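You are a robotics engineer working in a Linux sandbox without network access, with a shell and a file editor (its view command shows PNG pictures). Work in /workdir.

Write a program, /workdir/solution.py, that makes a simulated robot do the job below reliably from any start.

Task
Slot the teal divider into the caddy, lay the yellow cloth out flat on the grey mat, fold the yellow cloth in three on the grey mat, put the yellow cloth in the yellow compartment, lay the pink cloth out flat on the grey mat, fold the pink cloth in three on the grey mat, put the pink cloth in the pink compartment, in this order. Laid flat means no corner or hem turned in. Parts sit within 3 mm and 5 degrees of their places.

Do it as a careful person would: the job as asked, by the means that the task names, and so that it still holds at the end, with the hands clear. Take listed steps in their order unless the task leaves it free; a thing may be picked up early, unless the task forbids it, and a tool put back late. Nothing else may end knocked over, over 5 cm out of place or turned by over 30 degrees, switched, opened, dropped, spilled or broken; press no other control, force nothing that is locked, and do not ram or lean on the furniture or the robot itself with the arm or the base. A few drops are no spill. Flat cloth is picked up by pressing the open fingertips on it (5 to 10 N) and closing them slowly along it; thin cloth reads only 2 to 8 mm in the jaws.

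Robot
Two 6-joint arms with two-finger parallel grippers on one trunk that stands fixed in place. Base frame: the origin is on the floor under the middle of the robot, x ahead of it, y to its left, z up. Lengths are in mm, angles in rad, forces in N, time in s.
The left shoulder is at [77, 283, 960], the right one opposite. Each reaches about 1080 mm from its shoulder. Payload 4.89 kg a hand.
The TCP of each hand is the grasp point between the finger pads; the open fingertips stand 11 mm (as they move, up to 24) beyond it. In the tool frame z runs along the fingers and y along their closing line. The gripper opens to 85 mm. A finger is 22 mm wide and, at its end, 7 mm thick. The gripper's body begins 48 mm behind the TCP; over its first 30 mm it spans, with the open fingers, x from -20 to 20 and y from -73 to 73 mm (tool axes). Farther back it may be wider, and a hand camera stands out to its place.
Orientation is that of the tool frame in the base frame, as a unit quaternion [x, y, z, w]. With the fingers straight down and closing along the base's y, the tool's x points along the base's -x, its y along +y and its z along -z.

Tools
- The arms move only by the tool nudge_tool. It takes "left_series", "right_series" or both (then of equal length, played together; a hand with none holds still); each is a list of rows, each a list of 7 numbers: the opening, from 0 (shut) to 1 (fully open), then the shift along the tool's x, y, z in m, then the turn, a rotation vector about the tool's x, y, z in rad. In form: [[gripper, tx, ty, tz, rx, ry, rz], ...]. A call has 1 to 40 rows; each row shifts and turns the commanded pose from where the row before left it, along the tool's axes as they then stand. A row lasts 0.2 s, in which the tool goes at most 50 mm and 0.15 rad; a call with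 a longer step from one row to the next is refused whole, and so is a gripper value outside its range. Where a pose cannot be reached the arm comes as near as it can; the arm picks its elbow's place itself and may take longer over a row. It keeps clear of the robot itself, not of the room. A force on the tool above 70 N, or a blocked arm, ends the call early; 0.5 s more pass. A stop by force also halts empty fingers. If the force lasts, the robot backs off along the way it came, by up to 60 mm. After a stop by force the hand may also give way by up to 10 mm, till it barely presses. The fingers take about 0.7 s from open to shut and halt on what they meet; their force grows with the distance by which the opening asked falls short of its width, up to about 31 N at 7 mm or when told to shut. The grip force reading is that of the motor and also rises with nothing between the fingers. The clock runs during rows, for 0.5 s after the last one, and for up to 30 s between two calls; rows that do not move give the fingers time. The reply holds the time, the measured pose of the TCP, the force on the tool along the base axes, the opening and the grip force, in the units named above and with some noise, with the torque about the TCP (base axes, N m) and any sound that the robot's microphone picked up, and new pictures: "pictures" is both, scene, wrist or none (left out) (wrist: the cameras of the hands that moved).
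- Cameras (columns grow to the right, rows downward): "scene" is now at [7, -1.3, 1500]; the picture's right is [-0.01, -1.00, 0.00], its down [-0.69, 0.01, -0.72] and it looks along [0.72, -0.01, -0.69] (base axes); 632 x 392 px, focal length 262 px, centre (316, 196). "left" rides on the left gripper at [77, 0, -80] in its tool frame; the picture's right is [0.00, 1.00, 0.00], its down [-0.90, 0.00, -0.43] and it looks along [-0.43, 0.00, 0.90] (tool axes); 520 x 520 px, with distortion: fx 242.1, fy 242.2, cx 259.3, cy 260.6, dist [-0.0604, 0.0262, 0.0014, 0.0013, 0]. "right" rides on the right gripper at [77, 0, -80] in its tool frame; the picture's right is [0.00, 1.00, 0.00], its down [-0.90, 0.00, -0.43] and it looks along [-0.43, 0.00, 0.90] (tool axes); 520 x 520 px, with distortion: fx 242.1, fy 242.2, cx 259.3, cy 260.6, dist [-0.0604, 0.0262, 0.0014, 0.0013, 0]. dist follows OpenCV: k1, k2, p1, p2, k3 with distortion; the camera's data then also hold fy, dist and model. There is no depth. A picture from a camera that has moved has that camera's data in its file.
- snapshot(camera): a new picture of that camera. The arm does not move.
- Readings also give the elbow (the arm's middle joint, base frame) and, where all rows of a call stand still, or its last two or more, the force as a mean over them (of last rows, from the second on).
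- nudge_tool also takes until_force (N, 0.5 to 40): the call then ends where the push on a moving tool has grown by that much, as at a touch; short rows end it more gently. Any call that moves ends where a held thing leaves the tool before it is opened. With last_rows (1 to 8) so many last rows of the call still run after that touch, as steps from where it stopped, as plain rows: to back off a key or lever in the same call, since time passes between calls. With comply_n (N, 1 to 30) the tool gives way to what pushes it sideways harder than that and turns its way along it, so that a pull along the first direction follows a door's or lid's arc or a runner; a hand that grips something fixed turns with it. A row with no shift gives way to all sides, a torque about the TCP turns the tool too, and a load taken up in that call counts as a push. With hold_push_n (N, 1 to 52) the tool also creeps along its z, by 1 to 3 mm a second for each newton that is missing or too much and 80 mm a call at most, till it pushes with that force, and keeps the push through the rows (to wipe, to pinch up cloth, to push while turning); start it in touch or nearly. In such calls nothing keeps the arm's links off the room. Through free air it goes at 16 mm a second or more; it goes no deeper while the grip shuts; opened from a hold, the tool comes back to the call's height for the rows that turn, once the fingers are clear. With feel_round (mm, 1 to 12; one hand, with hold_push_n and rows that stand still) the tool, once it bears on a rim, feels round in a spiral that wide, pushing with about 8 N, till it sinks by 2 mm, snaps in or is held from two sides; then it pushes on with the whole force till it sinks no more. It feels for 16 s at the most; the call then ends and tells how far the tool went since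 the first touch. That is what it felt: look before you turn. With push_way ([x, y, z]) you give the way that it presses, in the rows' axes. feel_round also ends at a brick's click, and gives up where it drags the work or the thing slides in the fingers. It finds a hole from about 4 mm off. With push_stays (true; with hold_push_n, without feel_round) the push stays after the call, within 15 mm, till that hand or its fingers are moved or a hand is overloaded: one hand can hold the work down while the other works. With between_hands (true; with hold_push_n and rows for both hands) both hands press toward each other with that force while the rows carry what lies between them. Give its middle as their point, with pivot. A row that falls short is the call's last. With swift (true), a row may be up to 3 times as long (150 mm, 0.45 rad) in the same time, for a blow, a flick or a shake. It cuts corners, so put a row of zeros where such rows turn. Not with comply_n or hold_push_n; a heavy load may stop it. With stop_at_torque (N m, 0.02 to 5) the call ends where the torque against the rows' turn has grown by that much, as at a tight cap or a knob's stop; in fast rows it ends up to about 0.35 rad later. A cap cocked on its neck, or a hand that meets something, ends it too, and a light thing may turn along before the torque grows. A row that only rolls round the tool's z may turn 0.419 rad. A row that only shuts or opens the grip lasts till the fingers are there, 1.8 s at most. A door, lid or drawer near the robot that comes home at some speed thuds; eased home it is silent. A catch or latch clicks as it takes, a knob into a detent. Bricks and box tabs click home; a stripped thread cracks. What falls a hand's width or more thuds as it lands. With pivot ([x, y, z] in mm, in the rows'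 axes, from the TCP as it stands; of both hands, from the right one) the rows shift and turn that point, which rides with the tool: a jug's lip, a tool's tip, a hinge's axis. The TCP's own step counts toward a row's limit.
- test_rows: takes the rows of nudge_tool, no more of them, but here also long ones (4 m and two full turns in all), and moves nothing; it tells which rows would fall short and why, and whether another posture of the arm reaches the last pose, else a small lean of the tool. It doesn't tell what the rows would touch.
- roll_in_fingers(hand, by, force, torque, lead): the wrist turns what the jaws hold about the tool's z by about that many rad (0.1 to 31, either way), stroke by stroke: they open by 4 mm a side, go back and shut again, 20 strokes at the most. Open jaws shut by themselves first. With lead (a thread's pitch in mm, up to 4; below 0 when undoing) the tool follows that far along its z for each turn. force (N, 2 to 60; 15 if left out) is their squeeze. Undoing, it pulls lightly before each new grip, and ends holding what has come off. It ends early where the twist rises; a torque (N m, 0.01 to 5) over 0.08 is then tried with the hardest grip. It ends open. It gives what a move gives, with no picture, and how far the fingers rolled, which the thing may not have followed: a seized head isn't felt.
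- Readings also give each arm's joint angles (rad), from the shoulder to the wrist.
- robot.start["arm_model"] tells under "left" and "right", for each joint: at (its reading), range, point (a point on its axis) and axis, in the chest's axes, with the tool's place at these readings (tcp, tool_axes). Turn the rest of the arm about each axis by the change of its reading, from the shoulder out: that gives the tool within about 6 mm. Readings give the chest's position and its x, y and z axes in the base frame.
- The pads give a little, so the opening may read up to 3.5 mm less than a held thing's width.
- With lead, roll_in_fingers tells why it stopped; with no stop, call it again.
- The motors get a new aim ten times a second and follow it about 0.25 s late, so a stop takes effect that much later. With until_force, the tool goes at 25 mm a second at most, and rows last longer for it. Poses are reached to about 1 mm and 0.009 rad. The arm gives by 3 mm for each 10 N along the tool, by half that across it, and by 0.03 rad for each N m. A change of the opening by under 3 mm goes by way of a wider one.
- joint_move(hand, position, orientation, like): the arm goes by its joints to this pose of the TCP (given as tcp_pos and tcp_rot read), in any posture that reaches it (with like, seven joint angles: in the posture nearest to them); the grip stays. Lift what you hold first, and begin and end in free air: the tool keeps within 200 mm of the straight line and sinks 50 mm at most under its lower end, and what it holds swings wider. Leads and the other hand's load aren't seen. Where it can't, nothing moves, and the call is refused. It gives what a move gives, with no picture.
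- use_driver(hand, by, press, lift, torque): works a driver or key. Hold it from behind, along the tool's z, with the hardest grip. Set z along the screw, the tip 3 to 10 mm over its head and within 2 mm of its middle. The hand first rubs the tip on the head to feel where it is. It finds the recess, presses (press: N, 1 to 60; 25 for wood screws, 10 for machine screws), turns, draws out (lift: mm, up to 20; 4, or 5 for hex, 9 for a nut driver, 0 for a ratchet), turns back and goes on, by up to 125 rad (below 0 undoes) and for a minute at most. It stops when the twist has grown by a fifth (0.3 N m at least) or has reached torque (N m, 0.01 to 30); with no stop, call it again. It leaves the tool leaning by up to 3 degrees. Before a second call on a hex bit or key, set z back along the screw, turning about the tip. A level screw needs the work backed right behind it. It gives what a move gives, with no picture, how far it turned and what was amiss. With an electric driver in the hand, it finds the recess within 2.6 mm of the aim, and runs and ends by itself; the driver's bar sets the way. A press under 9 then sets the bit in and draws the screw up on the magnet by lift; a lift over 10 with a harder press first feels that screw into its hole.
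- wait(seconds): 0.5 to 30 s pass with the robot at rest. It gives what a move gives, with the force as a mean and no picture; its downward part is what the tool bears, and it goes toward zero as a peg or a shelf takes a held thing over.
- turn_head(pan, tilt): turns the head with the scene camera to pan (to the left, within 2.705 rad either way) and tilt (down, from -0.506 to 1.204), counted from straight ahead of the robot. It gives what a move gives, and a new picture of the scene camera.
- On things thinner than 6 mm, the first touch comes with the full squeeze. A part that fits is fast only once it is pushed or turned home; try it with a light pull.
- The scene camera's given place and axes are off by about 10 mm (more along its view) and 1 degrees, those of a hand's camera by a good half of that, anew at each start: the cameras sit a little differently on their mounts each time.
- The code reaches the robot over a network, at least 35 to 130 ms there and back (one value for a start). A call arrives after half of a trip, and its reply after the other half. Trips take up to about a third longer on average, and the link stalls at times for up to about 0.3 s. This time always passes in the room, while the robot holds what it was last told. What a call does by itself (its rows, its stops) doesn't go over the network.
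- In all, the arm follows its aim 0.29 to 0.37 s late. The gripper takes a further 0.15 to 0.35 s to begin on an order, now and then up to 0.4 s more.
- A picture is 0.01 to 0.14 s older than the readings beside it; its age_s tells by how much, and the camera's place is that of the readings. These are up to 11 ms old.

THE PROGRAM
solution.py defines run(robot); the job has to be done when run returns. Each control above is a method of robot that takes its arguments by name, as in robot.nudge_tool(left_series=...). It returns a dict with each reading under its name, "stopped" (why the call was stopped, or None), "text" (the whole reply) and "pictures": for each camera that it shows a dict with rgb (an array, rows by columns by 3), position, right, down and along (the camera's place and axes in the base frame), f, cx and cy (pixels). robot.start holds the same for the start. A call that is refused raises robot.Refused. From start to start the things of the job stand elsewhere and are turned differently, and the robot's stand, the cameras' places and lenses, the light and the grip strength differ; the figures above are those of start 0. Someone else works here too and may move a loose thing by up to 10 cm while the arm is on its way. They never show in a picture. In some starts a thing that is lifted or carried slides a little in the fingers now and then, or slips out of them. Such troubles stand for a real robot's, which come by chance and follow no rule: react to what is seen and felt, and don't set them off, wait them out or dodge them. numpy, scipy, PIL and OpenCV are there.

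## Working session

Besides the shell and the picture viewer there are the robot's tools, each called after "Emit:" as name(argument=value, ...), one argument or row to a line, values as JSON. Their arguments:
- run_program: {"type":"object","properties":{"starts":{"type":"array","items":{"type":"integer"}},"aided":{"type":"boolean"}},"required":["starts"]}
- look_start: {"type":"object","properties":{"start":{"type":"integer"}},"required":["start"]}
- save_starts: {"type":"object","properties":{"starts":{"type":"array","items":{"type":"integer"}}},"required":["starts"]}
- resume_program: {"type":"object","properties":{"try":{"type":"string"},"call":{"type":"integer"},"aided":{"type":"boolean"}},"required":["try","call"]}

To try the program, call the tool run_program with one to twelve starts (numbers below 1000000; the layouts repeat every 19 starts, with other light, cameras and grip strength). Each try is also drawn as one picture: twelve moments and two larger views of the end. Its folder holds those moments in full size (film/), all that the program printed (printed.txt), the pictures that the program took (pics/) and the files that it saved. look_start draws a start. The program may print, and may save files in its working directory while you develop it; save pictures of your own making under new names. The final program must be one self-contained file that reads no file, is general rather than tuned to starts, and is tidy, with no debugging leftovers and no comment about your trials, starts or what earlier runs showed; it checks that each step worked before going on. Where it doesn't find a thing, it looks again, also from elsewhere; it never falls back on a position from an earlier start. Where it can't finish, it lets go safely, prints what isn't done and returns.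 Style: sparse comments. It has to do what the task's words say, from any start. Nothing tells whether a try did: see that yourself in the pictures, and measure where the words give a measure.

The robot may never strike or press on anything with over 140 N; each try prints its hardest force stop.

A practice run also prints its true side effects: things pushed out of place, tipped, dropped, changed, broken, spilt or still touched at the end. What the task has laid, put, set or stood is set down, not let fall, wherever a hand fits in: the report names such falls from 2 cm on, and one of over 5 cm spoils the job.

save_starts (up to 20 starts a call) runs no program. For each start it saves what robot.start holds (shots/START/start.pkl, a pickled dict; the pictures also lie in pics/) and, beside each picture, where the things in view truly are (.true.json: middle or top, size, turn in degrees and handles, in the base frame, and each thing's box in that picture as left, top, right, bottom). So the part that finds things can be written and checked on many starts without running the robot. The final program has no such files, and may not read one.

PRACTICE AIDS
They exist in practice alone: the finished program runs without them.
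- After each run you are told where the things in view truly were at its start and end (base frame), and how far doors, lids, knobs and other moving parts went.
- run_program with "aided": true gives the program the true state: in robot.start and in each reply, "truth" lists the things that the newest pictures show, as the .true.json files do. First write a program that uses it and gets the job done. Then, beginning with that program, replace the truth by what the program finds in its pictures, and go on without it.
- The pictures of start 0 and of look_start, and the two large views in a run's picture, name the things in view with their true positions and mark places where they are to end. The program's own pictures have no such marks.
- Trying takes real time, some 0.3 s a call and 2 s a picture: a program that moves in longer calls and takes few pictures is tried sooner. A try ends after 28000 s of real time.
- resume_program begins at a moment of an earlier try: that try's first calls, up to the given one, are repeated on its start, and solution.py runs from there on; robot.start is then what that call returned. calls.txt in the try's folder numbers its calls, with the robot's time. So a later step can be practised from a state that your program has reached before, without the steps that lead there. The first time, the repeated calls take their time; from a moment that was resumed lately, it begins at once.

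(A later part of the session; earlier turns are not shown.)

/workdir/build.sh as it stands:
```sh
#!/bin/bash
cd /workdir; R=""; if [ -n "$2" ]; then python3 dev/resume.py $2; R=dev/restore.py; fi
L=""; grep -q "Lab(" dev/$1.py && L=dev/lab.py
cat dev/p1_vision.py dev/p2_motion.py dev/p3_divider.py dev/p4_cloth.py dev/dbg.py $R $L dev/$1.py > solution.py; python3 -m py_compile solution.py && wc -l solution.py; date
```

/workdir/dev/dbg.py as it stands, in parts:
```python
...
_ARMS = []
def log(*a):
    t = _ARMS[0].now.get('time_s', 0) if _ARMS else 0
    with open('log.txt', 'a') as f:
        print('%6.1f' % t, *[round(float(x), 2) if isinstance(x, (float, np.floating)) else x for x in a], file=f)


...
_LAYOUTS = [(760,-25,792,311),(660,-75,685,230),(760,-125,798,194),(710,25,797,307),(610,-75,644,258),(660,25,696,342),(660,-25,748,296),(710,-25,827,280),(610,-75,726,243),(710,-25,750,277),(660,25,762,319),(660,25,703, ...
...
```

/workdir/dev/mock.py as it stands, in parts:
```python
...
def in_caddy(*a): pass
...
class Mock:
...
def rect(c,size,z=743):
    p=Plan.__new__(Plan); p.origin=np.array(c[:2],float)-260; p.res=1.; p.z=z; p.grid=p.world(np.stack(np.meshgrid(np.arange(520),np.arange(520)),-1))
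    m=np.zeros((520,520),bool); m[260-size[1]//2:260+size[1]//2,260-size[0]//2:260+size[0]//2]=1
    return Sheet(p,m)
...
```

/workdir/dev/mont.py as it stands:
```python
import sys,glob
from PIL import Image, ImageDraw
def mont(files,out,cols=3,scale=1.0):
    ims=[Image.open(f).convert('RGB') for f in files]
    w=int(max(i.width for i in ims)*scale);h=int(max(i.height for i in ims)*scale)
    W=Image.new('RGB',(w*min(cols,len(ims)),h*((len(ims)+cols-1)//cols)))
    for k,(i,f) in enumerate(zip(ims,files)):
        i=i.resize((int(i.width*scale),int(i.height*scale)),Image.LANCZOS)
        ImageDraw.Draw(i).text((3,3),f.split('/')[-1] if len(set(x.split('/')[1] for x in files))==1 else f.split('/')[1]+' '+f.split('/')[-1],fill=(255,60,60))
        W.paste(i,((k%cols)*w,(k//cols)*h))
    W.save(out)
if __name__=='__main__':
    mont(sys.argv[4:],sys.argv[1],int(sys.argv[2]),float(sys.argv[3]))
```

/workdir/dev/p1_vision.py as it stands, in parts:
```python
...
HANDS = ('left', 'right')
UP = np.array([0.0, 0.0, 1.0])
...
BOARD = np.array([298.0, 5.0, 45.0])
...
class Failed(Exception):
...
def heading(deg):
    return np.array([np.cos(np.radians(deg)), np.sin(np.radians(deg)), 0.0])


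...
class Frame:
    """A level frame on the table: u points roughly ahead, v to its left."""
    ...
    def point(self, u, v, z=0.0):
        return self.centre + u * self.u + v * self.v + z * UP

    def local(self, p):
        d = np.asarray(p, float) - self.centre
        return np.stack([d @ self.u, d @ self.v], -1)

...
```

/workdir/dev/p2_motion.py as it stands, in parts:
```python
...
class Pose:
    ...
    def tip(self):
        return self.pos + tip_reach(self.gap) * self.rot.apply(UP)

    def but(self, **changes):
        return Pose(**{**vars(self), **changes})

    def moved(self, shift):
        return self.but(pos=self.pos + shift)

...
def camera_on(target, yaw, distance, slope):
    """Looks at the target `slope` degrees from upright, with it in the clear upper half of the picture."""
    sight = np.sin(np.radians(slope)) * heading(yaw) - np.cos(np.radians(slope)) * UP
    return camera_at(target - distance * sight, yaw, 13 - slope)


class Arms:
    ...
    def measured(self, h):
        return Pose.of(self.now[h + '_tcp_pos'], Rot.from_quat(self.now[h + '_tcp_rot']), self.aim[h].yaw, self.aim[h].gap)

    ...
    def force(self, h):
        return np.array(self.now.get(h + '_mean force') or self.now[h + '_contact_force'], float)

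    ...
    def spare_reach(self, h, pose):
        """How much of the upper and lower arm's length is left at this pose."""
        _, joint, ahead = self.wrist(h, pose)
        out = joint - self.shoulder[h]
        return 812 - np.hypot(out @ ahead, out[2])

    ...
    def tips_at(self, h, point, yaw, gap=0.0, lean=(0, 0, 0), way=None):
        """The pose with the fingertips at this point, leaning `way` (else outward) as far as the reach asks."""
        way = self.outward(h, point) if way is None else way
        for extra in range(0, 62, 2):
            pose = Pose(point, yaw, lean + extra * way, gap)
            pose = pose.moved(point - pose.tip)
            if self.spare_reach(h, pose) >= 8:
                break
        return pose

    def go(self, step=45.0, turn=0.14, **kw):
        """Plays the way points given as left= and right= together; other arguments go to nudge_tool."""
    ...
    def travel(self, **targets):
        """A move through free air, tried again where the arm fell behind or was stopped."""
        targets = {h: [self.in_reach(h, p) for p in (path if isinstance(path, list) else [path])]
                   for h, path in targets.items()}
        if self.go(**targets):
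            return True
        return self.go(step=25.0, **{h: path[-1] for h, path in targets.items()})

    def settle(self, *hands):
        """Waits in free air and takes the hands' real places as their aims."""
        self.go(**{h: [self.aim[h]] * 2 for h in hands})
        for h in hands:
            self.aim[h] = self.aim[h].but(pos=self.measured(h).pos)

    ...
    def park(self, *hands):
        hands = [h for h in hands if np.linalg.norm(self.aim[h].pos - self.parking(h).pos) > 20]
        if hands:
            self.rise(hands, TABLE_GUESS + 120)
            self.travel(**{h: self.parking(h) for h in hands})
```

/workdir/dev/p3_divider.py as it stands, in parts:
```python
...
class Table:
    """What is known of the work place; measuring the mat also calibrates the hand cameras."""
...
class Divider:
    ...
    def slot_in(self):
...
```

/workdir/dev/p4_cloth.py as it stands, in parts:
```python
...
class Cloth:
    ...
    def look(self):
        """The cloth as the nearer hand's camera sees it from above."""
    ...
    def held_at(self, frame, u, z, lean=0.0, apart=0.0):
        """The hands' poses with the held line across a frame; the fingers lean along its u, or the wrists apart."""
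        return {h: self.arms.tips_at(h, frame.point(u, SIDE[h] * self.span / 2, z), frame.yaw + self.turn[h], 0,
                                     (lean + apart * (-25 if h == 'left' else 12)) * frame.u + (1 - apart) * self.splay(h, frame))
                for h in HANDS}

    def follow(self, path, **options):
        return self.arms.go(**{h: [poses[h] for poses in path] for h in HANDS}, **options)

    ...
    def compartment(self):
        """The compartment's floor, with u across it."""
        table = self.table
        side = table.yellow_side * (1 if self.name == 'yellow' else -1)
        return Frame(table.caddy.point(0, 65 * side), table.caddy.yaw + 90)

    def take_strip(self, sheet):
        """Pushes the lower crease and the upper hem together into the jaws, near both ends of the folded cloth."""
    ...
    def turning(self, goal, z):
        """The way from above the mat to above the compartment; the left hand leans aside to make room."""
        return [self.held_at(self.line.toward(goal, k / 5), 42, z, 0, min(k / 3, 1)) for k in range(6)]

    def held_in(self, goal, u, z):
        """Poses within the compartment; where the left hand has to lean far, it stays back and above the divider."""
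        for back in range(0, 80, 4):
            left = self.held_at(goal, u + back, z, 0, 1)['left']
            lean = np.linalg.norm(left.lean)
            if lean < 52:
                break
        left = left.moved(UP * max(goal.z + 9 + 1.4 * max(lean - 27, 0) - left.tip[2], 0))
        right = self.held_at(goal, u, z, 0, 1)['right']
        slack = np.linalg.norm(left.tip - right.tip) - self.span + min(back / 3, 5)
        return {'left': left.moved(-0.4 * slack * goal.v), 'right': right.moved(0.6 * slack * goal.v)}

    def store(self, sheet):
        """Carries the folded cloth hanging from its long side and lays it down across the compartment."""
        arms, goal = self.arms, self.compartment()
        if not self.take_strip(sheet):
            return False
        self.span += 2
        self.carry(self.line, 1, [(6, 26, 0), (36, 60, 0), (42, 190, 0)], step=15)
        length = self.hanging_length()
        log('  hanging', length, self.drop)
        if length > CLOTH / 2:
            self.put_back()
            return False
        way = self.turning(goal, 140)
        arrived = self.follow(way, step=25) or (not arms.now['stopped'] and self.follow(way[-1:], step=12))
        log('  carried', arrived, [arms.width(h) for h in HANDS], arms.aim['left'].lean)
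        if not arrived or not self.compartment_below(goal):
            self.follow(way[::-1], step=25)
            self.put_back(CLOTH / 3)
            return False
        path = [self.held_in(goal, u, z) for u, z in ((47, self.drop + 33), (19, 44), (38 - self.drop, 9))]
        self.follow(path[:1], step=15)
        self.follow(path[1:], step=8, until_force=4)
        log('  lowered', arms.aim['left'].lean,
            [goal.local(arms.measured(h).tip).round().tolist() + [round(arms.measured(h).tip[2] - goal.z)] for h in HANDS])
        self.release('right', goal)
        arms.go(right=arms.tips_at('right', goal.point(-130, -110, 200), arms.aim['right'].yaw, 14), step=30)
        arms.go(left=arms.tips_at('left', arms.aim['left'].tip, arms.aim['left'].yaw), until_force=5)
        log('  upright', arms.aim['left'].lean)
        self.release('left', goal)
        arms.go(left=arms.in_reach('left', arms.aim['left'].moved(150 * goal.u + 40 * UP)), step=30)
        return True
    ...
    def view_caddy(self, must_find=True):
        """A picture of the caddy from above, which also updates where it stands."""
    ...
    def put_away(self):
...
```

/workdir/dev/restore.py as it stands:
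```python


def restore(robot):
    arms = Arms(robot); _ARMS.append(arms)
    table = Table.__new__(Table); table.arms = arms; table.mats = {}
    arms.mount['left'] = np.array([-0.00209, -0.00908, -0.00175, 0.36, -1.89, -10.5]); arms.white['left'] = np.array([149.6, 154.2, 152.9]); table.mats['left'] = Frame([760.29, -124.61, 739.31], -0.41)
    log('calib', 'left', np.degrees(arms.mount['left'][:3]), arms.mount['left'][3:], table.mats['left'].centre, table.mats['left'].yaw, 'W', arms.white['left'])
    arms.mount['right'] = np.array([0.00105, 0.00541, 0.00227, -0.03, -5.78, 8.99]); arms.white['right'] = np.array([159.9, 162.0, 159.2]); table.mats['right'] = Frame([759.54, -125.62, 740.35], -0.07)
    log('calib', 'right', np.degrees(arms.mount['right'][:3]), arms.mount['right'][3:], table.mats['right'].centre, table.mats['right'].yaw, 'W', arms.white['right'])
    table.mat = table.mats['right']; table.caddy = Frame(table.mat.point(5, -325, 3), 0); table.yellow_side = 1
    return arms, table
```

View /workdir/v/a.png

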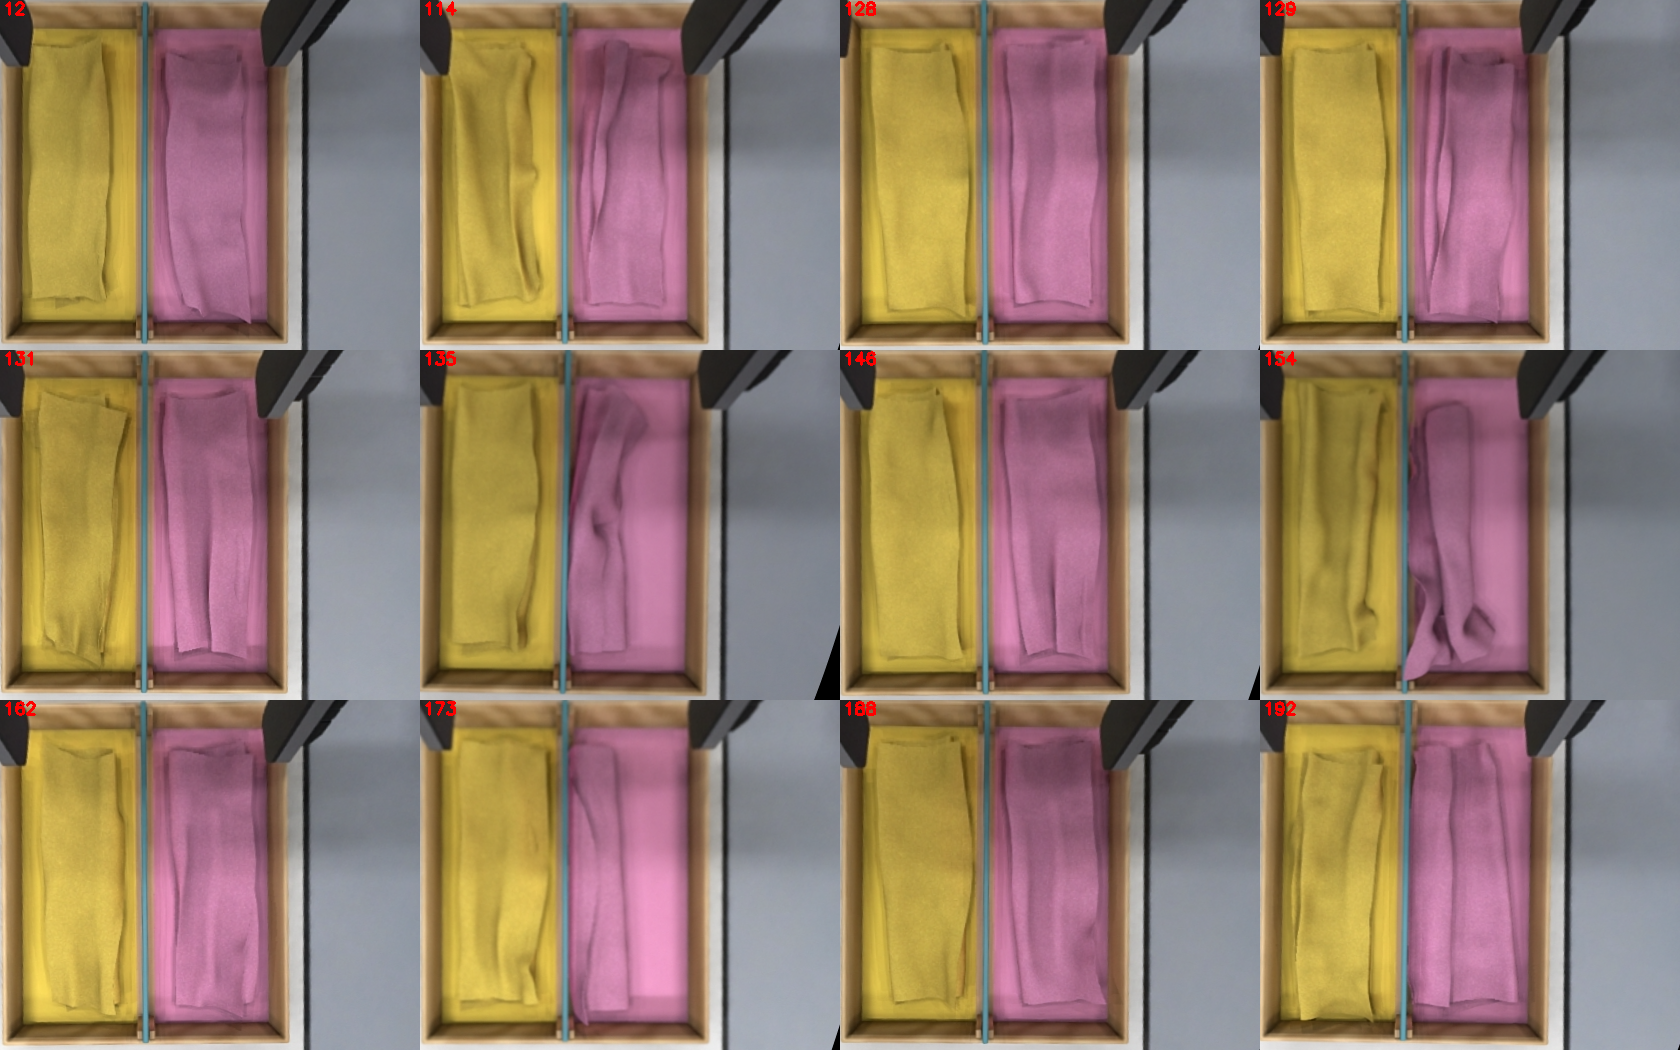

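```bash
cd /workdir && for s in 135 154 173 192; do grep -B3 -E "lowered" runs/037_start$s/log.txt | tail -4 | cut -c1-150; done; ls runs/037_start173/film; grep -n "" runs/037_start173/calls.txt | tail -22; ls runs/037_start173/pics | tail -8
```

```text
 461.3   carried True [2.8, 3.1] [ 14.03 -46.65   0.  ]
 461.3   below [[np.float64(1.0), np.float64(1.0)], [np.float64(0.0), np.float64(0.0)]]
 465.8    stopped: stopped in row 7 (left hand): the force on the tool changed by as much as was asked; the commanded pose now lies on the row's line,
 465.8   lowered [ 14.72 -47.63   0.  ] [[44.0, 115.0, 52], [24.0, -115.0, 49]]
 651.1   carried True [2.4, 2.4] [ 14.42 -46.66   0.  ]
 651.1   below [[np.float64(1.0), np.float64(1.0)], [np.float64(0.0), np.float64(0.0)]]
 656.8    stopped: stopped in row 10 (left hand): the force on the tool changed by as much as was asked; the commanded pose now lies on the row's line
 656.8   lowered [ 15.4  -48.21   0.  ] [[39.0, 112.0, 46], [13.0, -112.0, 35]]
 595.6   carried True [2.4, 2.4] [ 15.57 -48.29   0.  ]
 595.6   below [[np.float64(1.0), np.float64(1.0)], [np.float64(0.0), np.float64(0.0)]]
 600.1    stopped: stopped in row 7 (left hand): the force on the tool changed by as much as was asked; the commanded pose now lies on the row's line,
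 600.1   lowered [ 15.39 -47.9    0.  ] [[47.0, 110.0, 53], [25.0, -110.0, 50]]
 593.3   carried True [2.7, 2.5] [ 12.86 -45.06   0.  ]
 593.3   below [[np.float64(1.0), np.float64(1.0)], [np.float64(0.0), np.float64(0.0)]]
 598.4    stopped: stopped in row 9 (left hand): the force on the tool changed by as much as was asked; the commanded pose now lies on the row's line,
 598.4   lowered [ 13.86 -46.65   0.  ] [[39.0, 118.0, 45], [15.0, -116.0, 35]]
00_0s.png
01_30s.png
02_47s.png
03_79s.png
04_122s.png
05_178s.png
06_223s.png
07_309s.png
08_433s.png
09_464s.png
10_544s.png
11_620s.png
298:298 571.7 s snapshot
299:299 574.3 s nudge_tool
300:300 577.0 s nudge_tool
301:301 584.8 s nudge_tool
302:302 586.3 s nudge_tool
303:303 590.0 s nudge_tool
304:304 590.0 s snapshot
305:305 595.6 s nudge_tool
306:306 595.6 s snapshot
307:307 597.5 s nudge_tool
308:308 600.1 s nudge_tool
309:309 601.5 s nudge_tool
310:310 603.9 s nudge_tool
311:311 605.6 s nudge_tool
312:312 606.6 s nudge_tool
313:313 608.0 s nudge_tool
314:314 610.5 s nudge_tool
315:315 612.3 s nudge_tool
316:316 614.6 s nudge_tool
317:317 616.3 s nudge_tool
318:318 616.3 s snapshot
319:319 619.6 s nudge_tool
338_right.json
338_right.png
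345_scene.json
345_scene.png
347_right.json
347_right.png
359_right.json
359_right.png
```

```bash
cd /workdir && cat > dev/e26.py <<'E'


def run(robot):
    arms = Arms(robot); _ARMS.append(arms)
    table = Table(arms)
    Divider(table).slot_in()
    c = Cloth(table, 'pink')
    c.view_caddy()
    goal = c.compartment()
    c.span, c.turn, c.line = 222, {h: -90 for h in HANDS}, Frame(table.mat.point(40, 0), 0)
    arms.park(*HANDS)
    arms.travel(**c.held_at(c.line, 42, 190))
    c.follow(c.turning(goal, 140), step=25)
    arms.go(right=camera_on(goal.point(40, 110, 40), 180, 260, 55).but(yaw=-180)) if False else None
    for u, base in ((46, 25), (34, 25), (22, 25), (10, 25), (-2, 25), (-14, 25)):
        def pose(z):
            return arms.tips_at('left', goal.point(u, 111, z), goal.yaw - 90, 3, -base * goal.u)
        ok = arms.go(left=pose(100), step=20)
        arms.settle('left')
        low = pose(50)
        arms.go(left=[low.moved(35 * UP), low.moved(-35 * UP)], step=3, until_force=2.5)
        m = arms.measured('left')
        log('NOTE u', u, ok, 'tip', goal.local(m.tip).round(1), m.tip[2] - goal.z, 'lean', m.lean, np.linalg.norm(m.lean), arms.force('left'), arms.now['left_ft_torque'], np.array(arms.now['left_joint angles']))
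        arms.look('scene')
        arms.go(left=pose(100), step=20)
E
./build.sh e26
```

```text
1723 solution.py
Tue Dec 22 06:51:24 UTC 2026
```

Emit:
run_program(
  starts=[135,173],
)

```text
start 135: the program ran to its end; ended at 158 s after 99 calls; force stops 0; side effects: none; picture: runs/038_start135/film.png
truly, at the start (base frame, mm): caddy divider middle [1006.0, -160.0, 768.0], turned -91.0 degrees; yellow cloth middle [709.0, 200.0, 756.0]; grey mat top [760.0, -125.0, 742.0], turned -90.0 degrees; yellow compartment top [765.0, -385.0, 745.0], turned -90.0 degrees; pink cloth middle [883.0, 183.0, 757.0]; pink compartment top [765.0, -515.0, 745.0], turned -90.0 degrees; cloth caddy middle [765.0, -450.0, 760.0], turned -90.0 degrees; tin middle [715.0, 370.0, 749.0], turned -78.0 degrees; wash tub middle [798.0, 193.0, 757.0], turned -96.0 degrees; pink box right front ear middle [689.0, 468.0, 741.0], turned to -0.0 degrees (shut 90.0, open 0.0); ring cutter middle [815.0, 370.0, 750.0], turned -90.0 degrees
truly, at the end (base frame, mm): caddy divider middle [769.0, -450.0, 767.0], turned 0.0 degrees; yellow cloth middle [709.0, 200.0, 756.0]; yellow compartment top [770.0, -385.0, 745.0], turned -90.0 degrees; pink cloth middle [883.0, 183.0, 757.0]; pink compartment top [770.0, -515.0, 745.0], turned -90.0 degrees; cloth caddy middle [770.0, -450.0, 760.0], turned -90.0 degrees; divider rest middle [1014.0, -162.0, 749.0], turned -92.0 degrees; folded teal t-shirt middle [696.0, -856.0, 770.0], turned -89.0 degrees; folded teal t-shirt middle [693.0, -865.0, 750.0], turned -91.0 degrees; purple t-shirt middle [918.0, -878.0, 760.0]
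truly, parts that move: pink box right front ear turns from 90 (shut) to 0 (open) degrees: -0 at the start, -0 to -0 on the way, -0 at the end; pink box inner wall turns from 90 (shut) to 0 (open) degrees: -0 at the start, -0 to -0 on the way, -0 at the end; pink box wall top turns from 90 (shut) to 0 (open) degrees: -0 at the start, -0 to -0 on the way, -0 at the end; pink box front wall turns from 90 (shut) to 0 (open) degrees: -0 at the start, -0 to -0 on the way, -0 at the end; pink box right side turns from 90 (shut) to 0 (open) degrees: 0 at the start, 0 to 0 on the way, 0 at the end; pink box left front ear turns from 90 (shut) to 0 (open) degrees: -0 at the start, -0 to -0 on the way, -0 at the end

start 173: the program ran to its end; ended at 159 s after 105 calls; force stops 0; side effects: none; picture: runs/038_start173/film.png
truly, at the start (base frame, mm): caddy divider middle [1006.0, -160.0, 768.0], turned -91.0 degrees; yellow cloth middle [709.0, 200.0, 756.0]; grey mat top [760.0, -125.0, 742.0], turned -90.0 degrees; yellow compartment top [765.0, -385.0, 745.0], turned -90.0 degrees; pink cloth middle [883.0, 183.0, 757.0]; pink compartment top [765.0, -515.0, 745.0], turned -90.0 degrees; tin middle [715.0, 370.0, 749.0], turned -78.0 degrees; wash tub middle [798.0, 193.0, 757.0], turned -96.0 degrees; ring cutter middle [815.0, 370.0, 750.0], turned -90.0 degrees; pink box right front ear middle [689.0, 468.0, 741.0], turned to -0.0 degrees (shut 90.0, open 0.0); cloth caddy middle [765.0, -450.0, 760.0], turned -90.0 degrees; pink box right side middle [791.0, 468.0, 741.0], turned to 0.0 degrees (shut 90.0, open 0.0); pink box right back ear middle [893.0, 468.0, 741.0], turned to 0.0 degrees (shut 90.0, open 0.0); pink box front wall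 middle [690.0, 580.0, 741.0], turned to -0.0 degrees (shut 90.0, open 0.0); pink box wall top middle [661.0, 580.0, 741.0], turned to -0.0 degrees (shut 90.0, open 0.0); pink box inner wall middle [633.0, 580.0, 741.0], turned to -0.0 degrees (shut 90.0, open 0.0)
truly, at the end (base frame, mm): caddy divider middle [769.0, -451.0, 767.0], turned 0.0 degrees; yellow cloth middle [709.0, 200.0, 756.0]; yellow compartment top [769.0, -385.0, 745.0], turned -90.0 degrees; pink cloth middle [883.0, 183.0, 757.0]; pink compartment top [768.0, -515.0, 745.0], turned -90.0 degrees; cloth caddy middle [769.0, -450.0, 760.0], turned -90.0 degrees; divider rest middle [1014.0, -162.0, 749.0], turned -92.0 degrees; folded teal t-shirt middle [696.0, -856.0, 770.0], turned -89.0 degrees; folded teal t-shirt middle [693.0, -865.0, 750.0], turned -91.0 degrees; purple t-shirt middle [918.0, -878.0, 760.0]
truly, parts that move: pink box right front ear turns from 90 (shut) to 0 (open) degrees: -0 at the start, -0 to -0 on the way, -0 at the end; pink box right side turns from 90 (shut) to 0 (open) degrees: 0 at the start, 0 to 0 on the way, 0 at the end; pink box right back ear turns from 90 (shut) to 0 (open) degrees: 0 at the start, 0 to 0 on the way, 0 at the end; pink box front wall turns from 90 (shut) to 0 (open) degrees: -0 at the start, -0 to -0 on the way, -0 at the end; pink box wall top turns from 90 (shut) to 0 (open) degrees: -0 at the start, -0 to -0 on the way, -0 at the end; pink box inner wall turns from 90 (shut) to 0 (open) degrees: -0 at the start, -0 to -0 on the way, -0 at the end; pink box left front ear turns from 90 (shut) to 0 (open) degrees: -0 at the start, -0 to -0 on the way, -0 at the end
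```

```bash
cd /workdir && grep -h "NOTE u" runs/038_start*/log.txt | cut -c1-220; python3 dev/mont.py v/a.png 2 1.3 $(ls runs/038_start135/pics/*scene.png | tail -6 | sed -n '1p;3p;4p;6p')
```

```text
 132.3 NOTE u 46 True tip [ 46.5 111.5] 52.35 lean [ 15.29 -48.     0.  ] 50.38 [ 0.5 -0.1  0.6] [0.04, 0.0, 0.01] [0.76 1.47 0.   0.39 2.67 1.19 0.92]
 139.1 NOTE u 34 True tip [ 33.6 110.2] 91.9 lean [ 29.62 -69.6    0.  ] 75.64 [ 0.8  0.  -0.4] [0.0, -0.01, -0.01] [0.76 1.63 0.   0.28 3.21 1.18 1.05]
 144.3 NOTE u 22 False tip [ 25.  112.1] 103.97 lean [ 30.87 -71.9    0.  ] 78.25 [ 0.6  0.3 -0.4] [-0.03, 0.01, -0.01] [0.77 1.75 0.   0.04 3.13 1.19 1.08]
 148.5 NOTE u 10 False tip [ 26.6 111.3] 109.86 lean [ 31.95 -72.74   0.  ] 79.45 [0.5 0.2 0.8] [0.02, 0.02, 0.05] [0.77 1.74 0.   0.05 3.16 1.19 1.08]
 152.6 NOTE u -2 False tip [ 27.3 111.2] 112.19 lean [ 32.36 -73.18   0.  ] 80.01 [-0.4 -0.4  0.4] [-0.04, 0.01, 0.02] [0.77 1.74 0.   0.05 3.17 1.2  1.08]
 157.3 NOTE u -14 False tip [ 27.3 111.6] 113.93 lean [ 32.76 -73.37   0.  ] 80.35 [ 0.3 -0.8 -0.5] [-0.01, 0.03, -0.01] [0.77 1.73 0.   0.07 3.19 1.2  1.09]
 133.5 NOTE u 46 True tip [ 45.6 112.2] 52.52 lean [ 14.15 -46.62   0.  ] 48.72 [ 0.7 -0.3  0.4] [0.0, -0.01, 0.03] [0.76 1.46 0.   0.38 2.62 1.19 0.91]
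 141.7 NOTE u 34 True tip [ 34.3 111.9] 47.87 lean [ 19.55 -54.99   0.  ] 58.36 [-0.2  0.1  0.3] [0.02, -0.01, 0.02] [0.76 1.53 0.   0.37 2.87 1.18 0.96]
 146.6 NOTE u 22 False tip [ 24.3 111.8] 104.38 lean [ 30.43 -72.13   0.  ] 78.28 [-0.3 -0.7  0.5] [-0.02, -0.01, 0.04] [0.77 1.76 0.   0.02 3.12 1.18 1.07]
 150.6 NOTE u 10 False tip [ 25.4 110.2] 109.14 lean [ 31.45 -72.62   0.  ] 79.14 [ 0.5 -0.2  0.4] [-0.01, 0.01, 0.02] [0.77 1.75 0.   0.04 3.15 1.19 1.07]
 154.5 NOTE u -2 False tip [ 26.  110.7] 111.46 lean [ 32.02 -72.95   0.  ] 79.67 [-0.3  1.  -0.5] [0.03, 0.02, 0.0] [0.77 1.73 0.   0.07 3.18 1.19 1.08]
 158.4 NOTE u -14 False tip [ 26.7 110.8] 112.82 lean [ 32.38 -72.95   0.  ] 79.82 [0.5 0.3 0.2] [-0.02, 0.01, 0.02] [0.77 1.73 0.   0.07 3.18 1.2  1.08]
```

View /workdir/v/a.png

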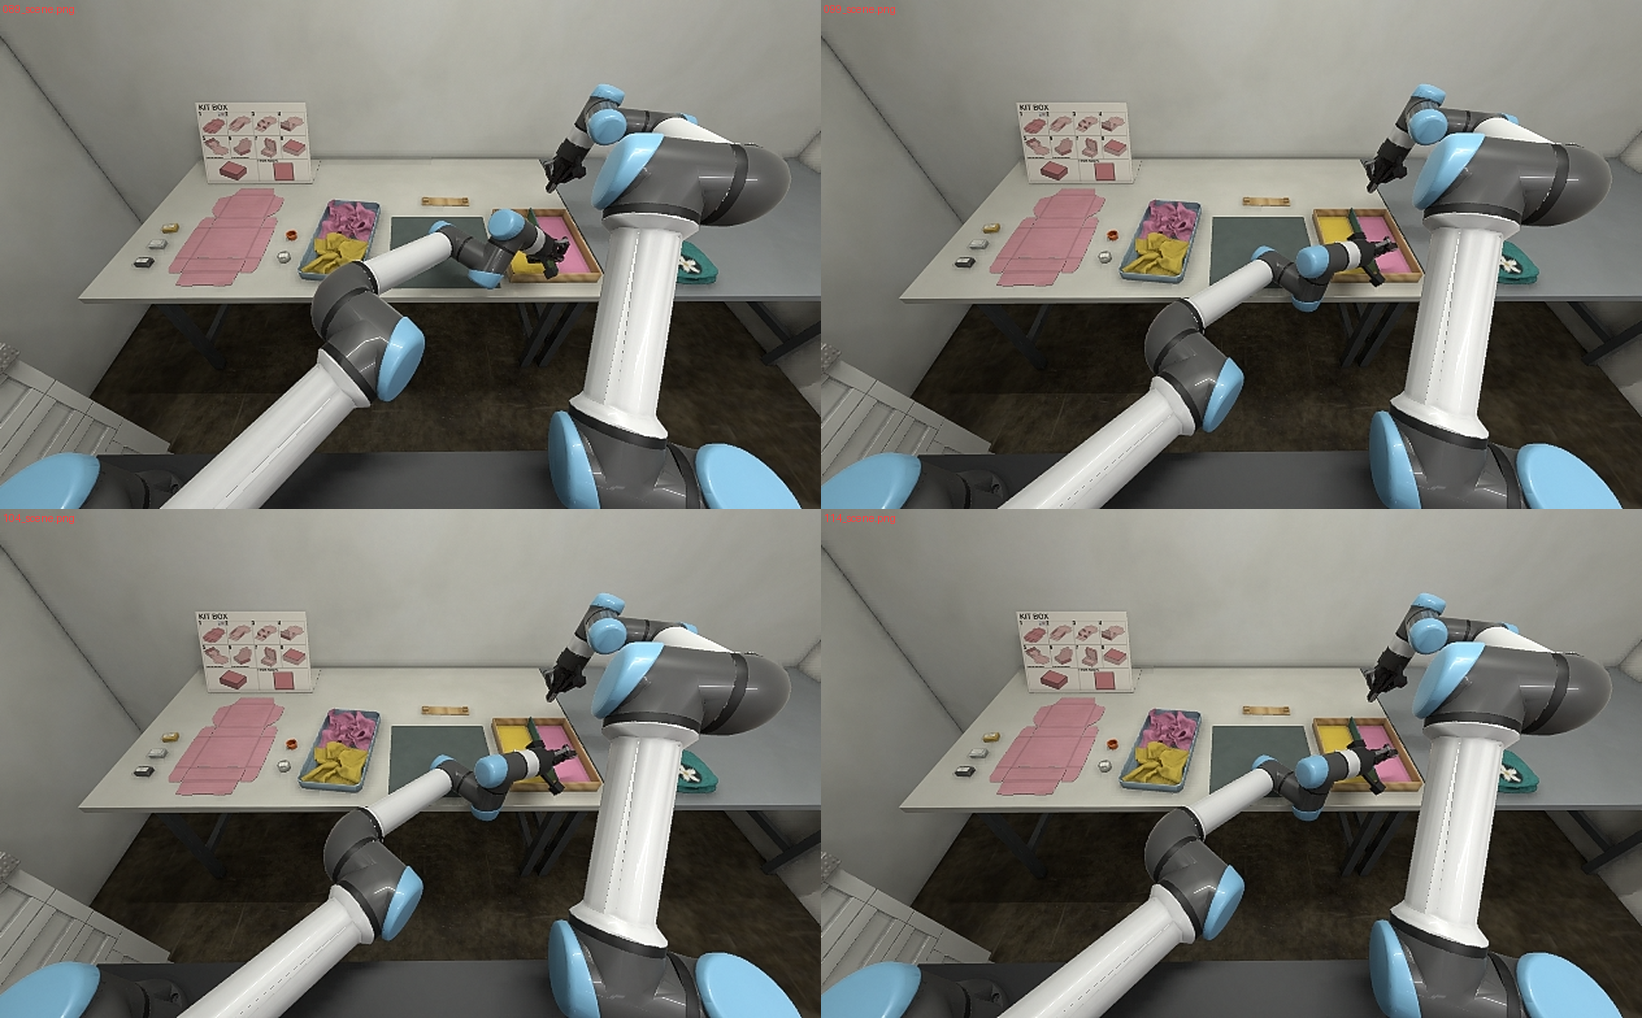

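```bash
cd /workdir && python3 - <<'E'
p='dev/p2_motion.py'; s=open(p).read()
s=s.replace("""            pose = pose.moved(point - pose.tip)
            if self.spare_reach(h, pose) >= 8:
                break
""","""            pose = pose.moved(point - pose.tip)
            if self.spare_reach(h, pose) >= 8 or np.linalg.norm(pose.lean) > 60:  # more would bring the wrist down on the table
                break
""")
open(p,'w').write(s)
p='dev/p4_cloth.py'; s=open(p).read()
a=s.index("    def held_in("); b=s.index("    def store(")
s=s[:a]+'''    def held_in(self, goal, u, z):
        """Poses within the compartment; where the left hand has to lean far, it stays back and above the divider."""
        for back in range(0, 80, 2):
            left = self.held_at(goal, u + back, z, 0, 1)['left']
            lean = np.linalg.norm(left.lean)
            if lean < 55:
                break
        cos, sin, _ = heading(lean)
        least = max(9 + 1.4 * max(lean - 27, 0), BOARD[2] + (19 - (62 - u - back) * cos) / sin)
        left = left.moved(UP * max(goal.z + least - left.tip[2], 0))
        right = self.held_at(goal, u, z, 0, 1)['right']
        slack = np.linalg.norm(left.tip - right.tip) - self.span + min(back / 3, 3)
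        return {'left': left, 'right': right.moved(slack * goal.v)}

    def lower_into(self, goal):
        """Sets the lower edge on the floor and lays the cloth ahead; at long reach it goes close to the near wall."""
        arms = self.arms
        if np.linalg.norm(self.held_at(goal, -10, 9, 0, 1)['left'].lean) > 48:
            goal = Frame(goal.point(0, 12), goal.yaw)
        path = [self.held_in(goal, u, z) for u, z in ((47, self.drop + 33), (19, 44), (38 - self.drop, 9))]
        self.follow(path[:1], step=15)
        self.follow(path[1:], step=8, until_force=4)
        if arms.aim['right'].tip[2] > goal.z + 25:
            log('NOTE right alone', arms.force('left'))
            arms.go(right=path[-1]['right'].moved(4 * goal.v), step=8, until_force=4)

'''+s[b:]
s=s.replace("""        path = [self.held_in(goal, u, z) for u, z in ((47, self.drop + 33), (19, 44), (38 - self.drop, 9))]
        self.follow(path[:1], step=15)
        self.follow(path[1:], step=8, until_force=4)
        log('  lowered'""","""        self.lower_into(goal)
        log('  lowered'""")
open(p,'w').write(s)
E
cat > dev/e27.py <<'E'


def run(robot):
    arms = Arms(robot); _ARMS.append(arms)
    table = Table(arms)
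    Divider(table).slot_in()
    table.yellow_side = 1
    Cloth.compartment = lambda self: Frame(self.table.caddy.point(0, -65), self.table.caddy.yaw + 90)
    Cloth.compartment_below = lambda *a: True
    Cloth.is_stored = lambda self, e: in_caddy(self) or True
    release = Cloth.release

    def shown(self, h, goal):
        if h == 'left':
            arms.look('scene')
        release(self, h, goal)
    Cloth.release = shown
    look = Cloth.look

    def capped(self):
        if arms.now['time_s'] > 400:
            raise Failed('time')
        return look(self)
    Cloth.look = capped
    try:
        Cloth(table, 'yellow').put_away()
    except (Failed, Slipped) as e:
        log('FAILED', e)
E
./build.sh e27; python3 dev/mock.py 0 2 14; cat > /tmp/t.py <<'E'
import sys; sys.argv=['x']; __name__='m'
exec(open('/workdir/dev/mock.py').read())
for k in (0,2,14,1):
    r=Mock(); arms=Arms(r); L=_LAYOUTS[k]; tab=Table.__new__(Table); tab.arms=arms
    tab.mat=Frame((*L[:2],741),0); tab.caddy=Frame((L[0]+5,L[1]-325,745),0); tab.yellow_side=1
    c=Cloth(tab,'pink'); arms.park(*HANDS); c.hanging_length=lambda:60; c.compartment_below=lambda g:True
    c.take_strip(rect(tab.mat.point(68,0),(90,264))); g=c.compartment(); c.follow(c.turning(g,140)); r.rec=[]
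    c.lower_into(g); c.release('left',g)
    for p in r.rec[::4]: print(k,[ (g.local(p[h].tip).round().tolist(), round(p[h].tip[2]-745), round(np.linalg.norm(p[h].lean)), round(arms.spare_reach(h,p[h]))) for h in HANDS])
E
python3 /tmp/t.py
```

```text
1738 solution.py
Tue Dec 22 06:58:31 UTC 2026
0 lay: clr 43 reach 8 wx 128 | store: clr 77 reach 3 wx 123 | lay: clr 60 reach 0 wx 152 | relay: clr 145 reach 4 wx 147 | side-90,1: clr 41 reach 9 wx 128 | side90,1: clr 79 reach 8 wx 128 | fold: clr 141 reach 10 wx 157 | store: clr 77 reach 6 wx 148 | back: clr 77 reach 11 wx 117 | one: clr 79 reach 16 wx 47 | lump: clr 315 reach 11 wx 47 | rem: clr 77 reach 9 wx 142 |
2 lay: clr 55 reach -13 wx 128 | store: clr 77 reach -9 wx 123 | lay: clr 68 reach -2 wx 161 | relay: clr 145 reach -18 wx 161 | side-90,-1: clr 66 reach 2 wx 161 | side-90,1: clr 60 reach -15 wx 128 | side90,1: clr 59 reach -13 wx 128 | fold: clr 141 reach 9 wx 184 | store: clr 77 reach 7 wx 166 | back: clr 77 reach 9 wx 117 | one: clr 79 reach 10 wx 18 | lump: clr 224 reach 10 wx 37 | rem: clr 77 reach 8 wx 142 |
14 lay: clr 55 reach 53 wx 128 | store: clr 77 reach 2 wx 123 | lay: clr 55 reach 10 wx 191 | relay: clr 145 reach 10 wx 191 | side-90,1: clr 57 reach 9 wx 128 | side90,1: clr 62 reach 21 wx 128 | fold: clr 141 reach 8 wx 219 | store: clr 77 reach 7 wx 200 | back: clr 77 reach 11 wx 117 | one: clr 79 reach 15 wx 65 | lump: clr 253 reach 15 wx 65 | rem: clr 77 reach 35 wx 142 |
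0 [([43.0, 110.0], 127, 26, 11), ([43.0, -110.0], 127, 12, 86)]
0 [([43.0, 110.0], 83, 25, 13), ([43.0, -110.0], 83, 12, 96)]
0 [([27.0, 110.0], 57, 27, 11), ([27.0, -110.0], 57, 12, 100)]
0 [([8.0, 110.0], 38, 31, 12), ([8.0, -110.0], 34, 12, 102)]
0 [([-13.0, 110.0], 26, 36, 13), ([-13.0, -110.0], 14, 12, 103)]
0 [([-23.0, 110.0], 28, 37, 9), ([-18.0, -110.0], 9, 12, 103)]
0 [([-35.0, 110.0], 58, 41, 10), ([-18.0, -110.0], 9, 12, 103)]
0 [([-35.0, 110.0], 106, 41, 10), ([-18.0, -110.0], 9, 12, 103)]
2 [([43.0, 113.0], 127, 47, 9), ([43.0, -107.0], 127, 12, 82)]
2 [([44.0, 122.0], 83, 45, 10), ([43.0, -98.0], 83, 12, 100)]
2 [([33.0, 122.0], 60, 51, 11), ([27.0, -96.0], 57, 12, 104)]
2 [([29.0, 122.0], 48, 55, 10), ([8.0, -92.0], 34, 12, 108)]
2 [([33.0, 122.0], 48, 55, 14), ([-13.0, -87.0], 14, 12, 111)]
2 [([30.0, 123.0], 54, 55, 12), ([-18.0, -86.0], 9, 12, 112)]
2 [([18.0, 123.0], 84, 59, 8), ([-18.0, -86.0], 9, 12, 112)]
2 [([18.0, 123.0], 124, 57, 10), ([-18.0, -86.0], 9, 12, 112)]
14 [([43.0, 110.0], 127, 28, 12), ([43.0, -110.0], 127, 12, 133)]
14 [([43.0, 110.0], 83, 27, 14), ([43.0, -110.0], 83, 12, 143)]
14 [([27.0, 110.0], 57, 31, 15), ([27.0, -110.0], 57, 12, 146)]
14 [([8.0, 110.0], 40, 35, 15), ([8.0, -110.0], 34, 12, 148)]
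14 [([-13.0, 110.0], 31, 40, 12), ([-13.0, -109.0], 14, 12, 148)]
14 [([-23.0, 110.0], 34, 41, 7), ([-18.0, -109.0], 9, 12, 147)]
14 [([-35.0, 110.0], 64, 47, 11), ([-18.0, -109.0], 9, 12, 147)]
14 [([-35.0, 110.0], 112, 47, 12), ([-18.0, -109.0], 9, 12, 147)]
1 [([43.0, 110.0], 127, 25, 26), ([43.0, -110.0], 127, 12, 181)]
1 [([43.0, 110.0], 83, 25, 31), ([43.0, -110.0], 83, 12, 193)]
1 [([27.0, 110.0], 57, 25, 20), ([27.0, -110.0], 57, 12, 196)]
1 [([8.0, 110.0], 36, 27, 14), ([8.0, -110.0], 34, 12, 197)]
1 [([-13.0, 110.0], 20, 31, 12), ([-13.0, -110.0], 14, 12, 197)]
1 [([-24.0, 110.0], 20, 32, 6), ([-18.0, -110.0], 9, 12, 196)]
1 [([-36.0, 110.0], 50, 38, 13), ([-18.0, -110.0], 9, 12, 196)]
1 [([-36.0, 110.0], 98, 38, 13), ([-18.0, -110.0], 9, 12, 196)]
```

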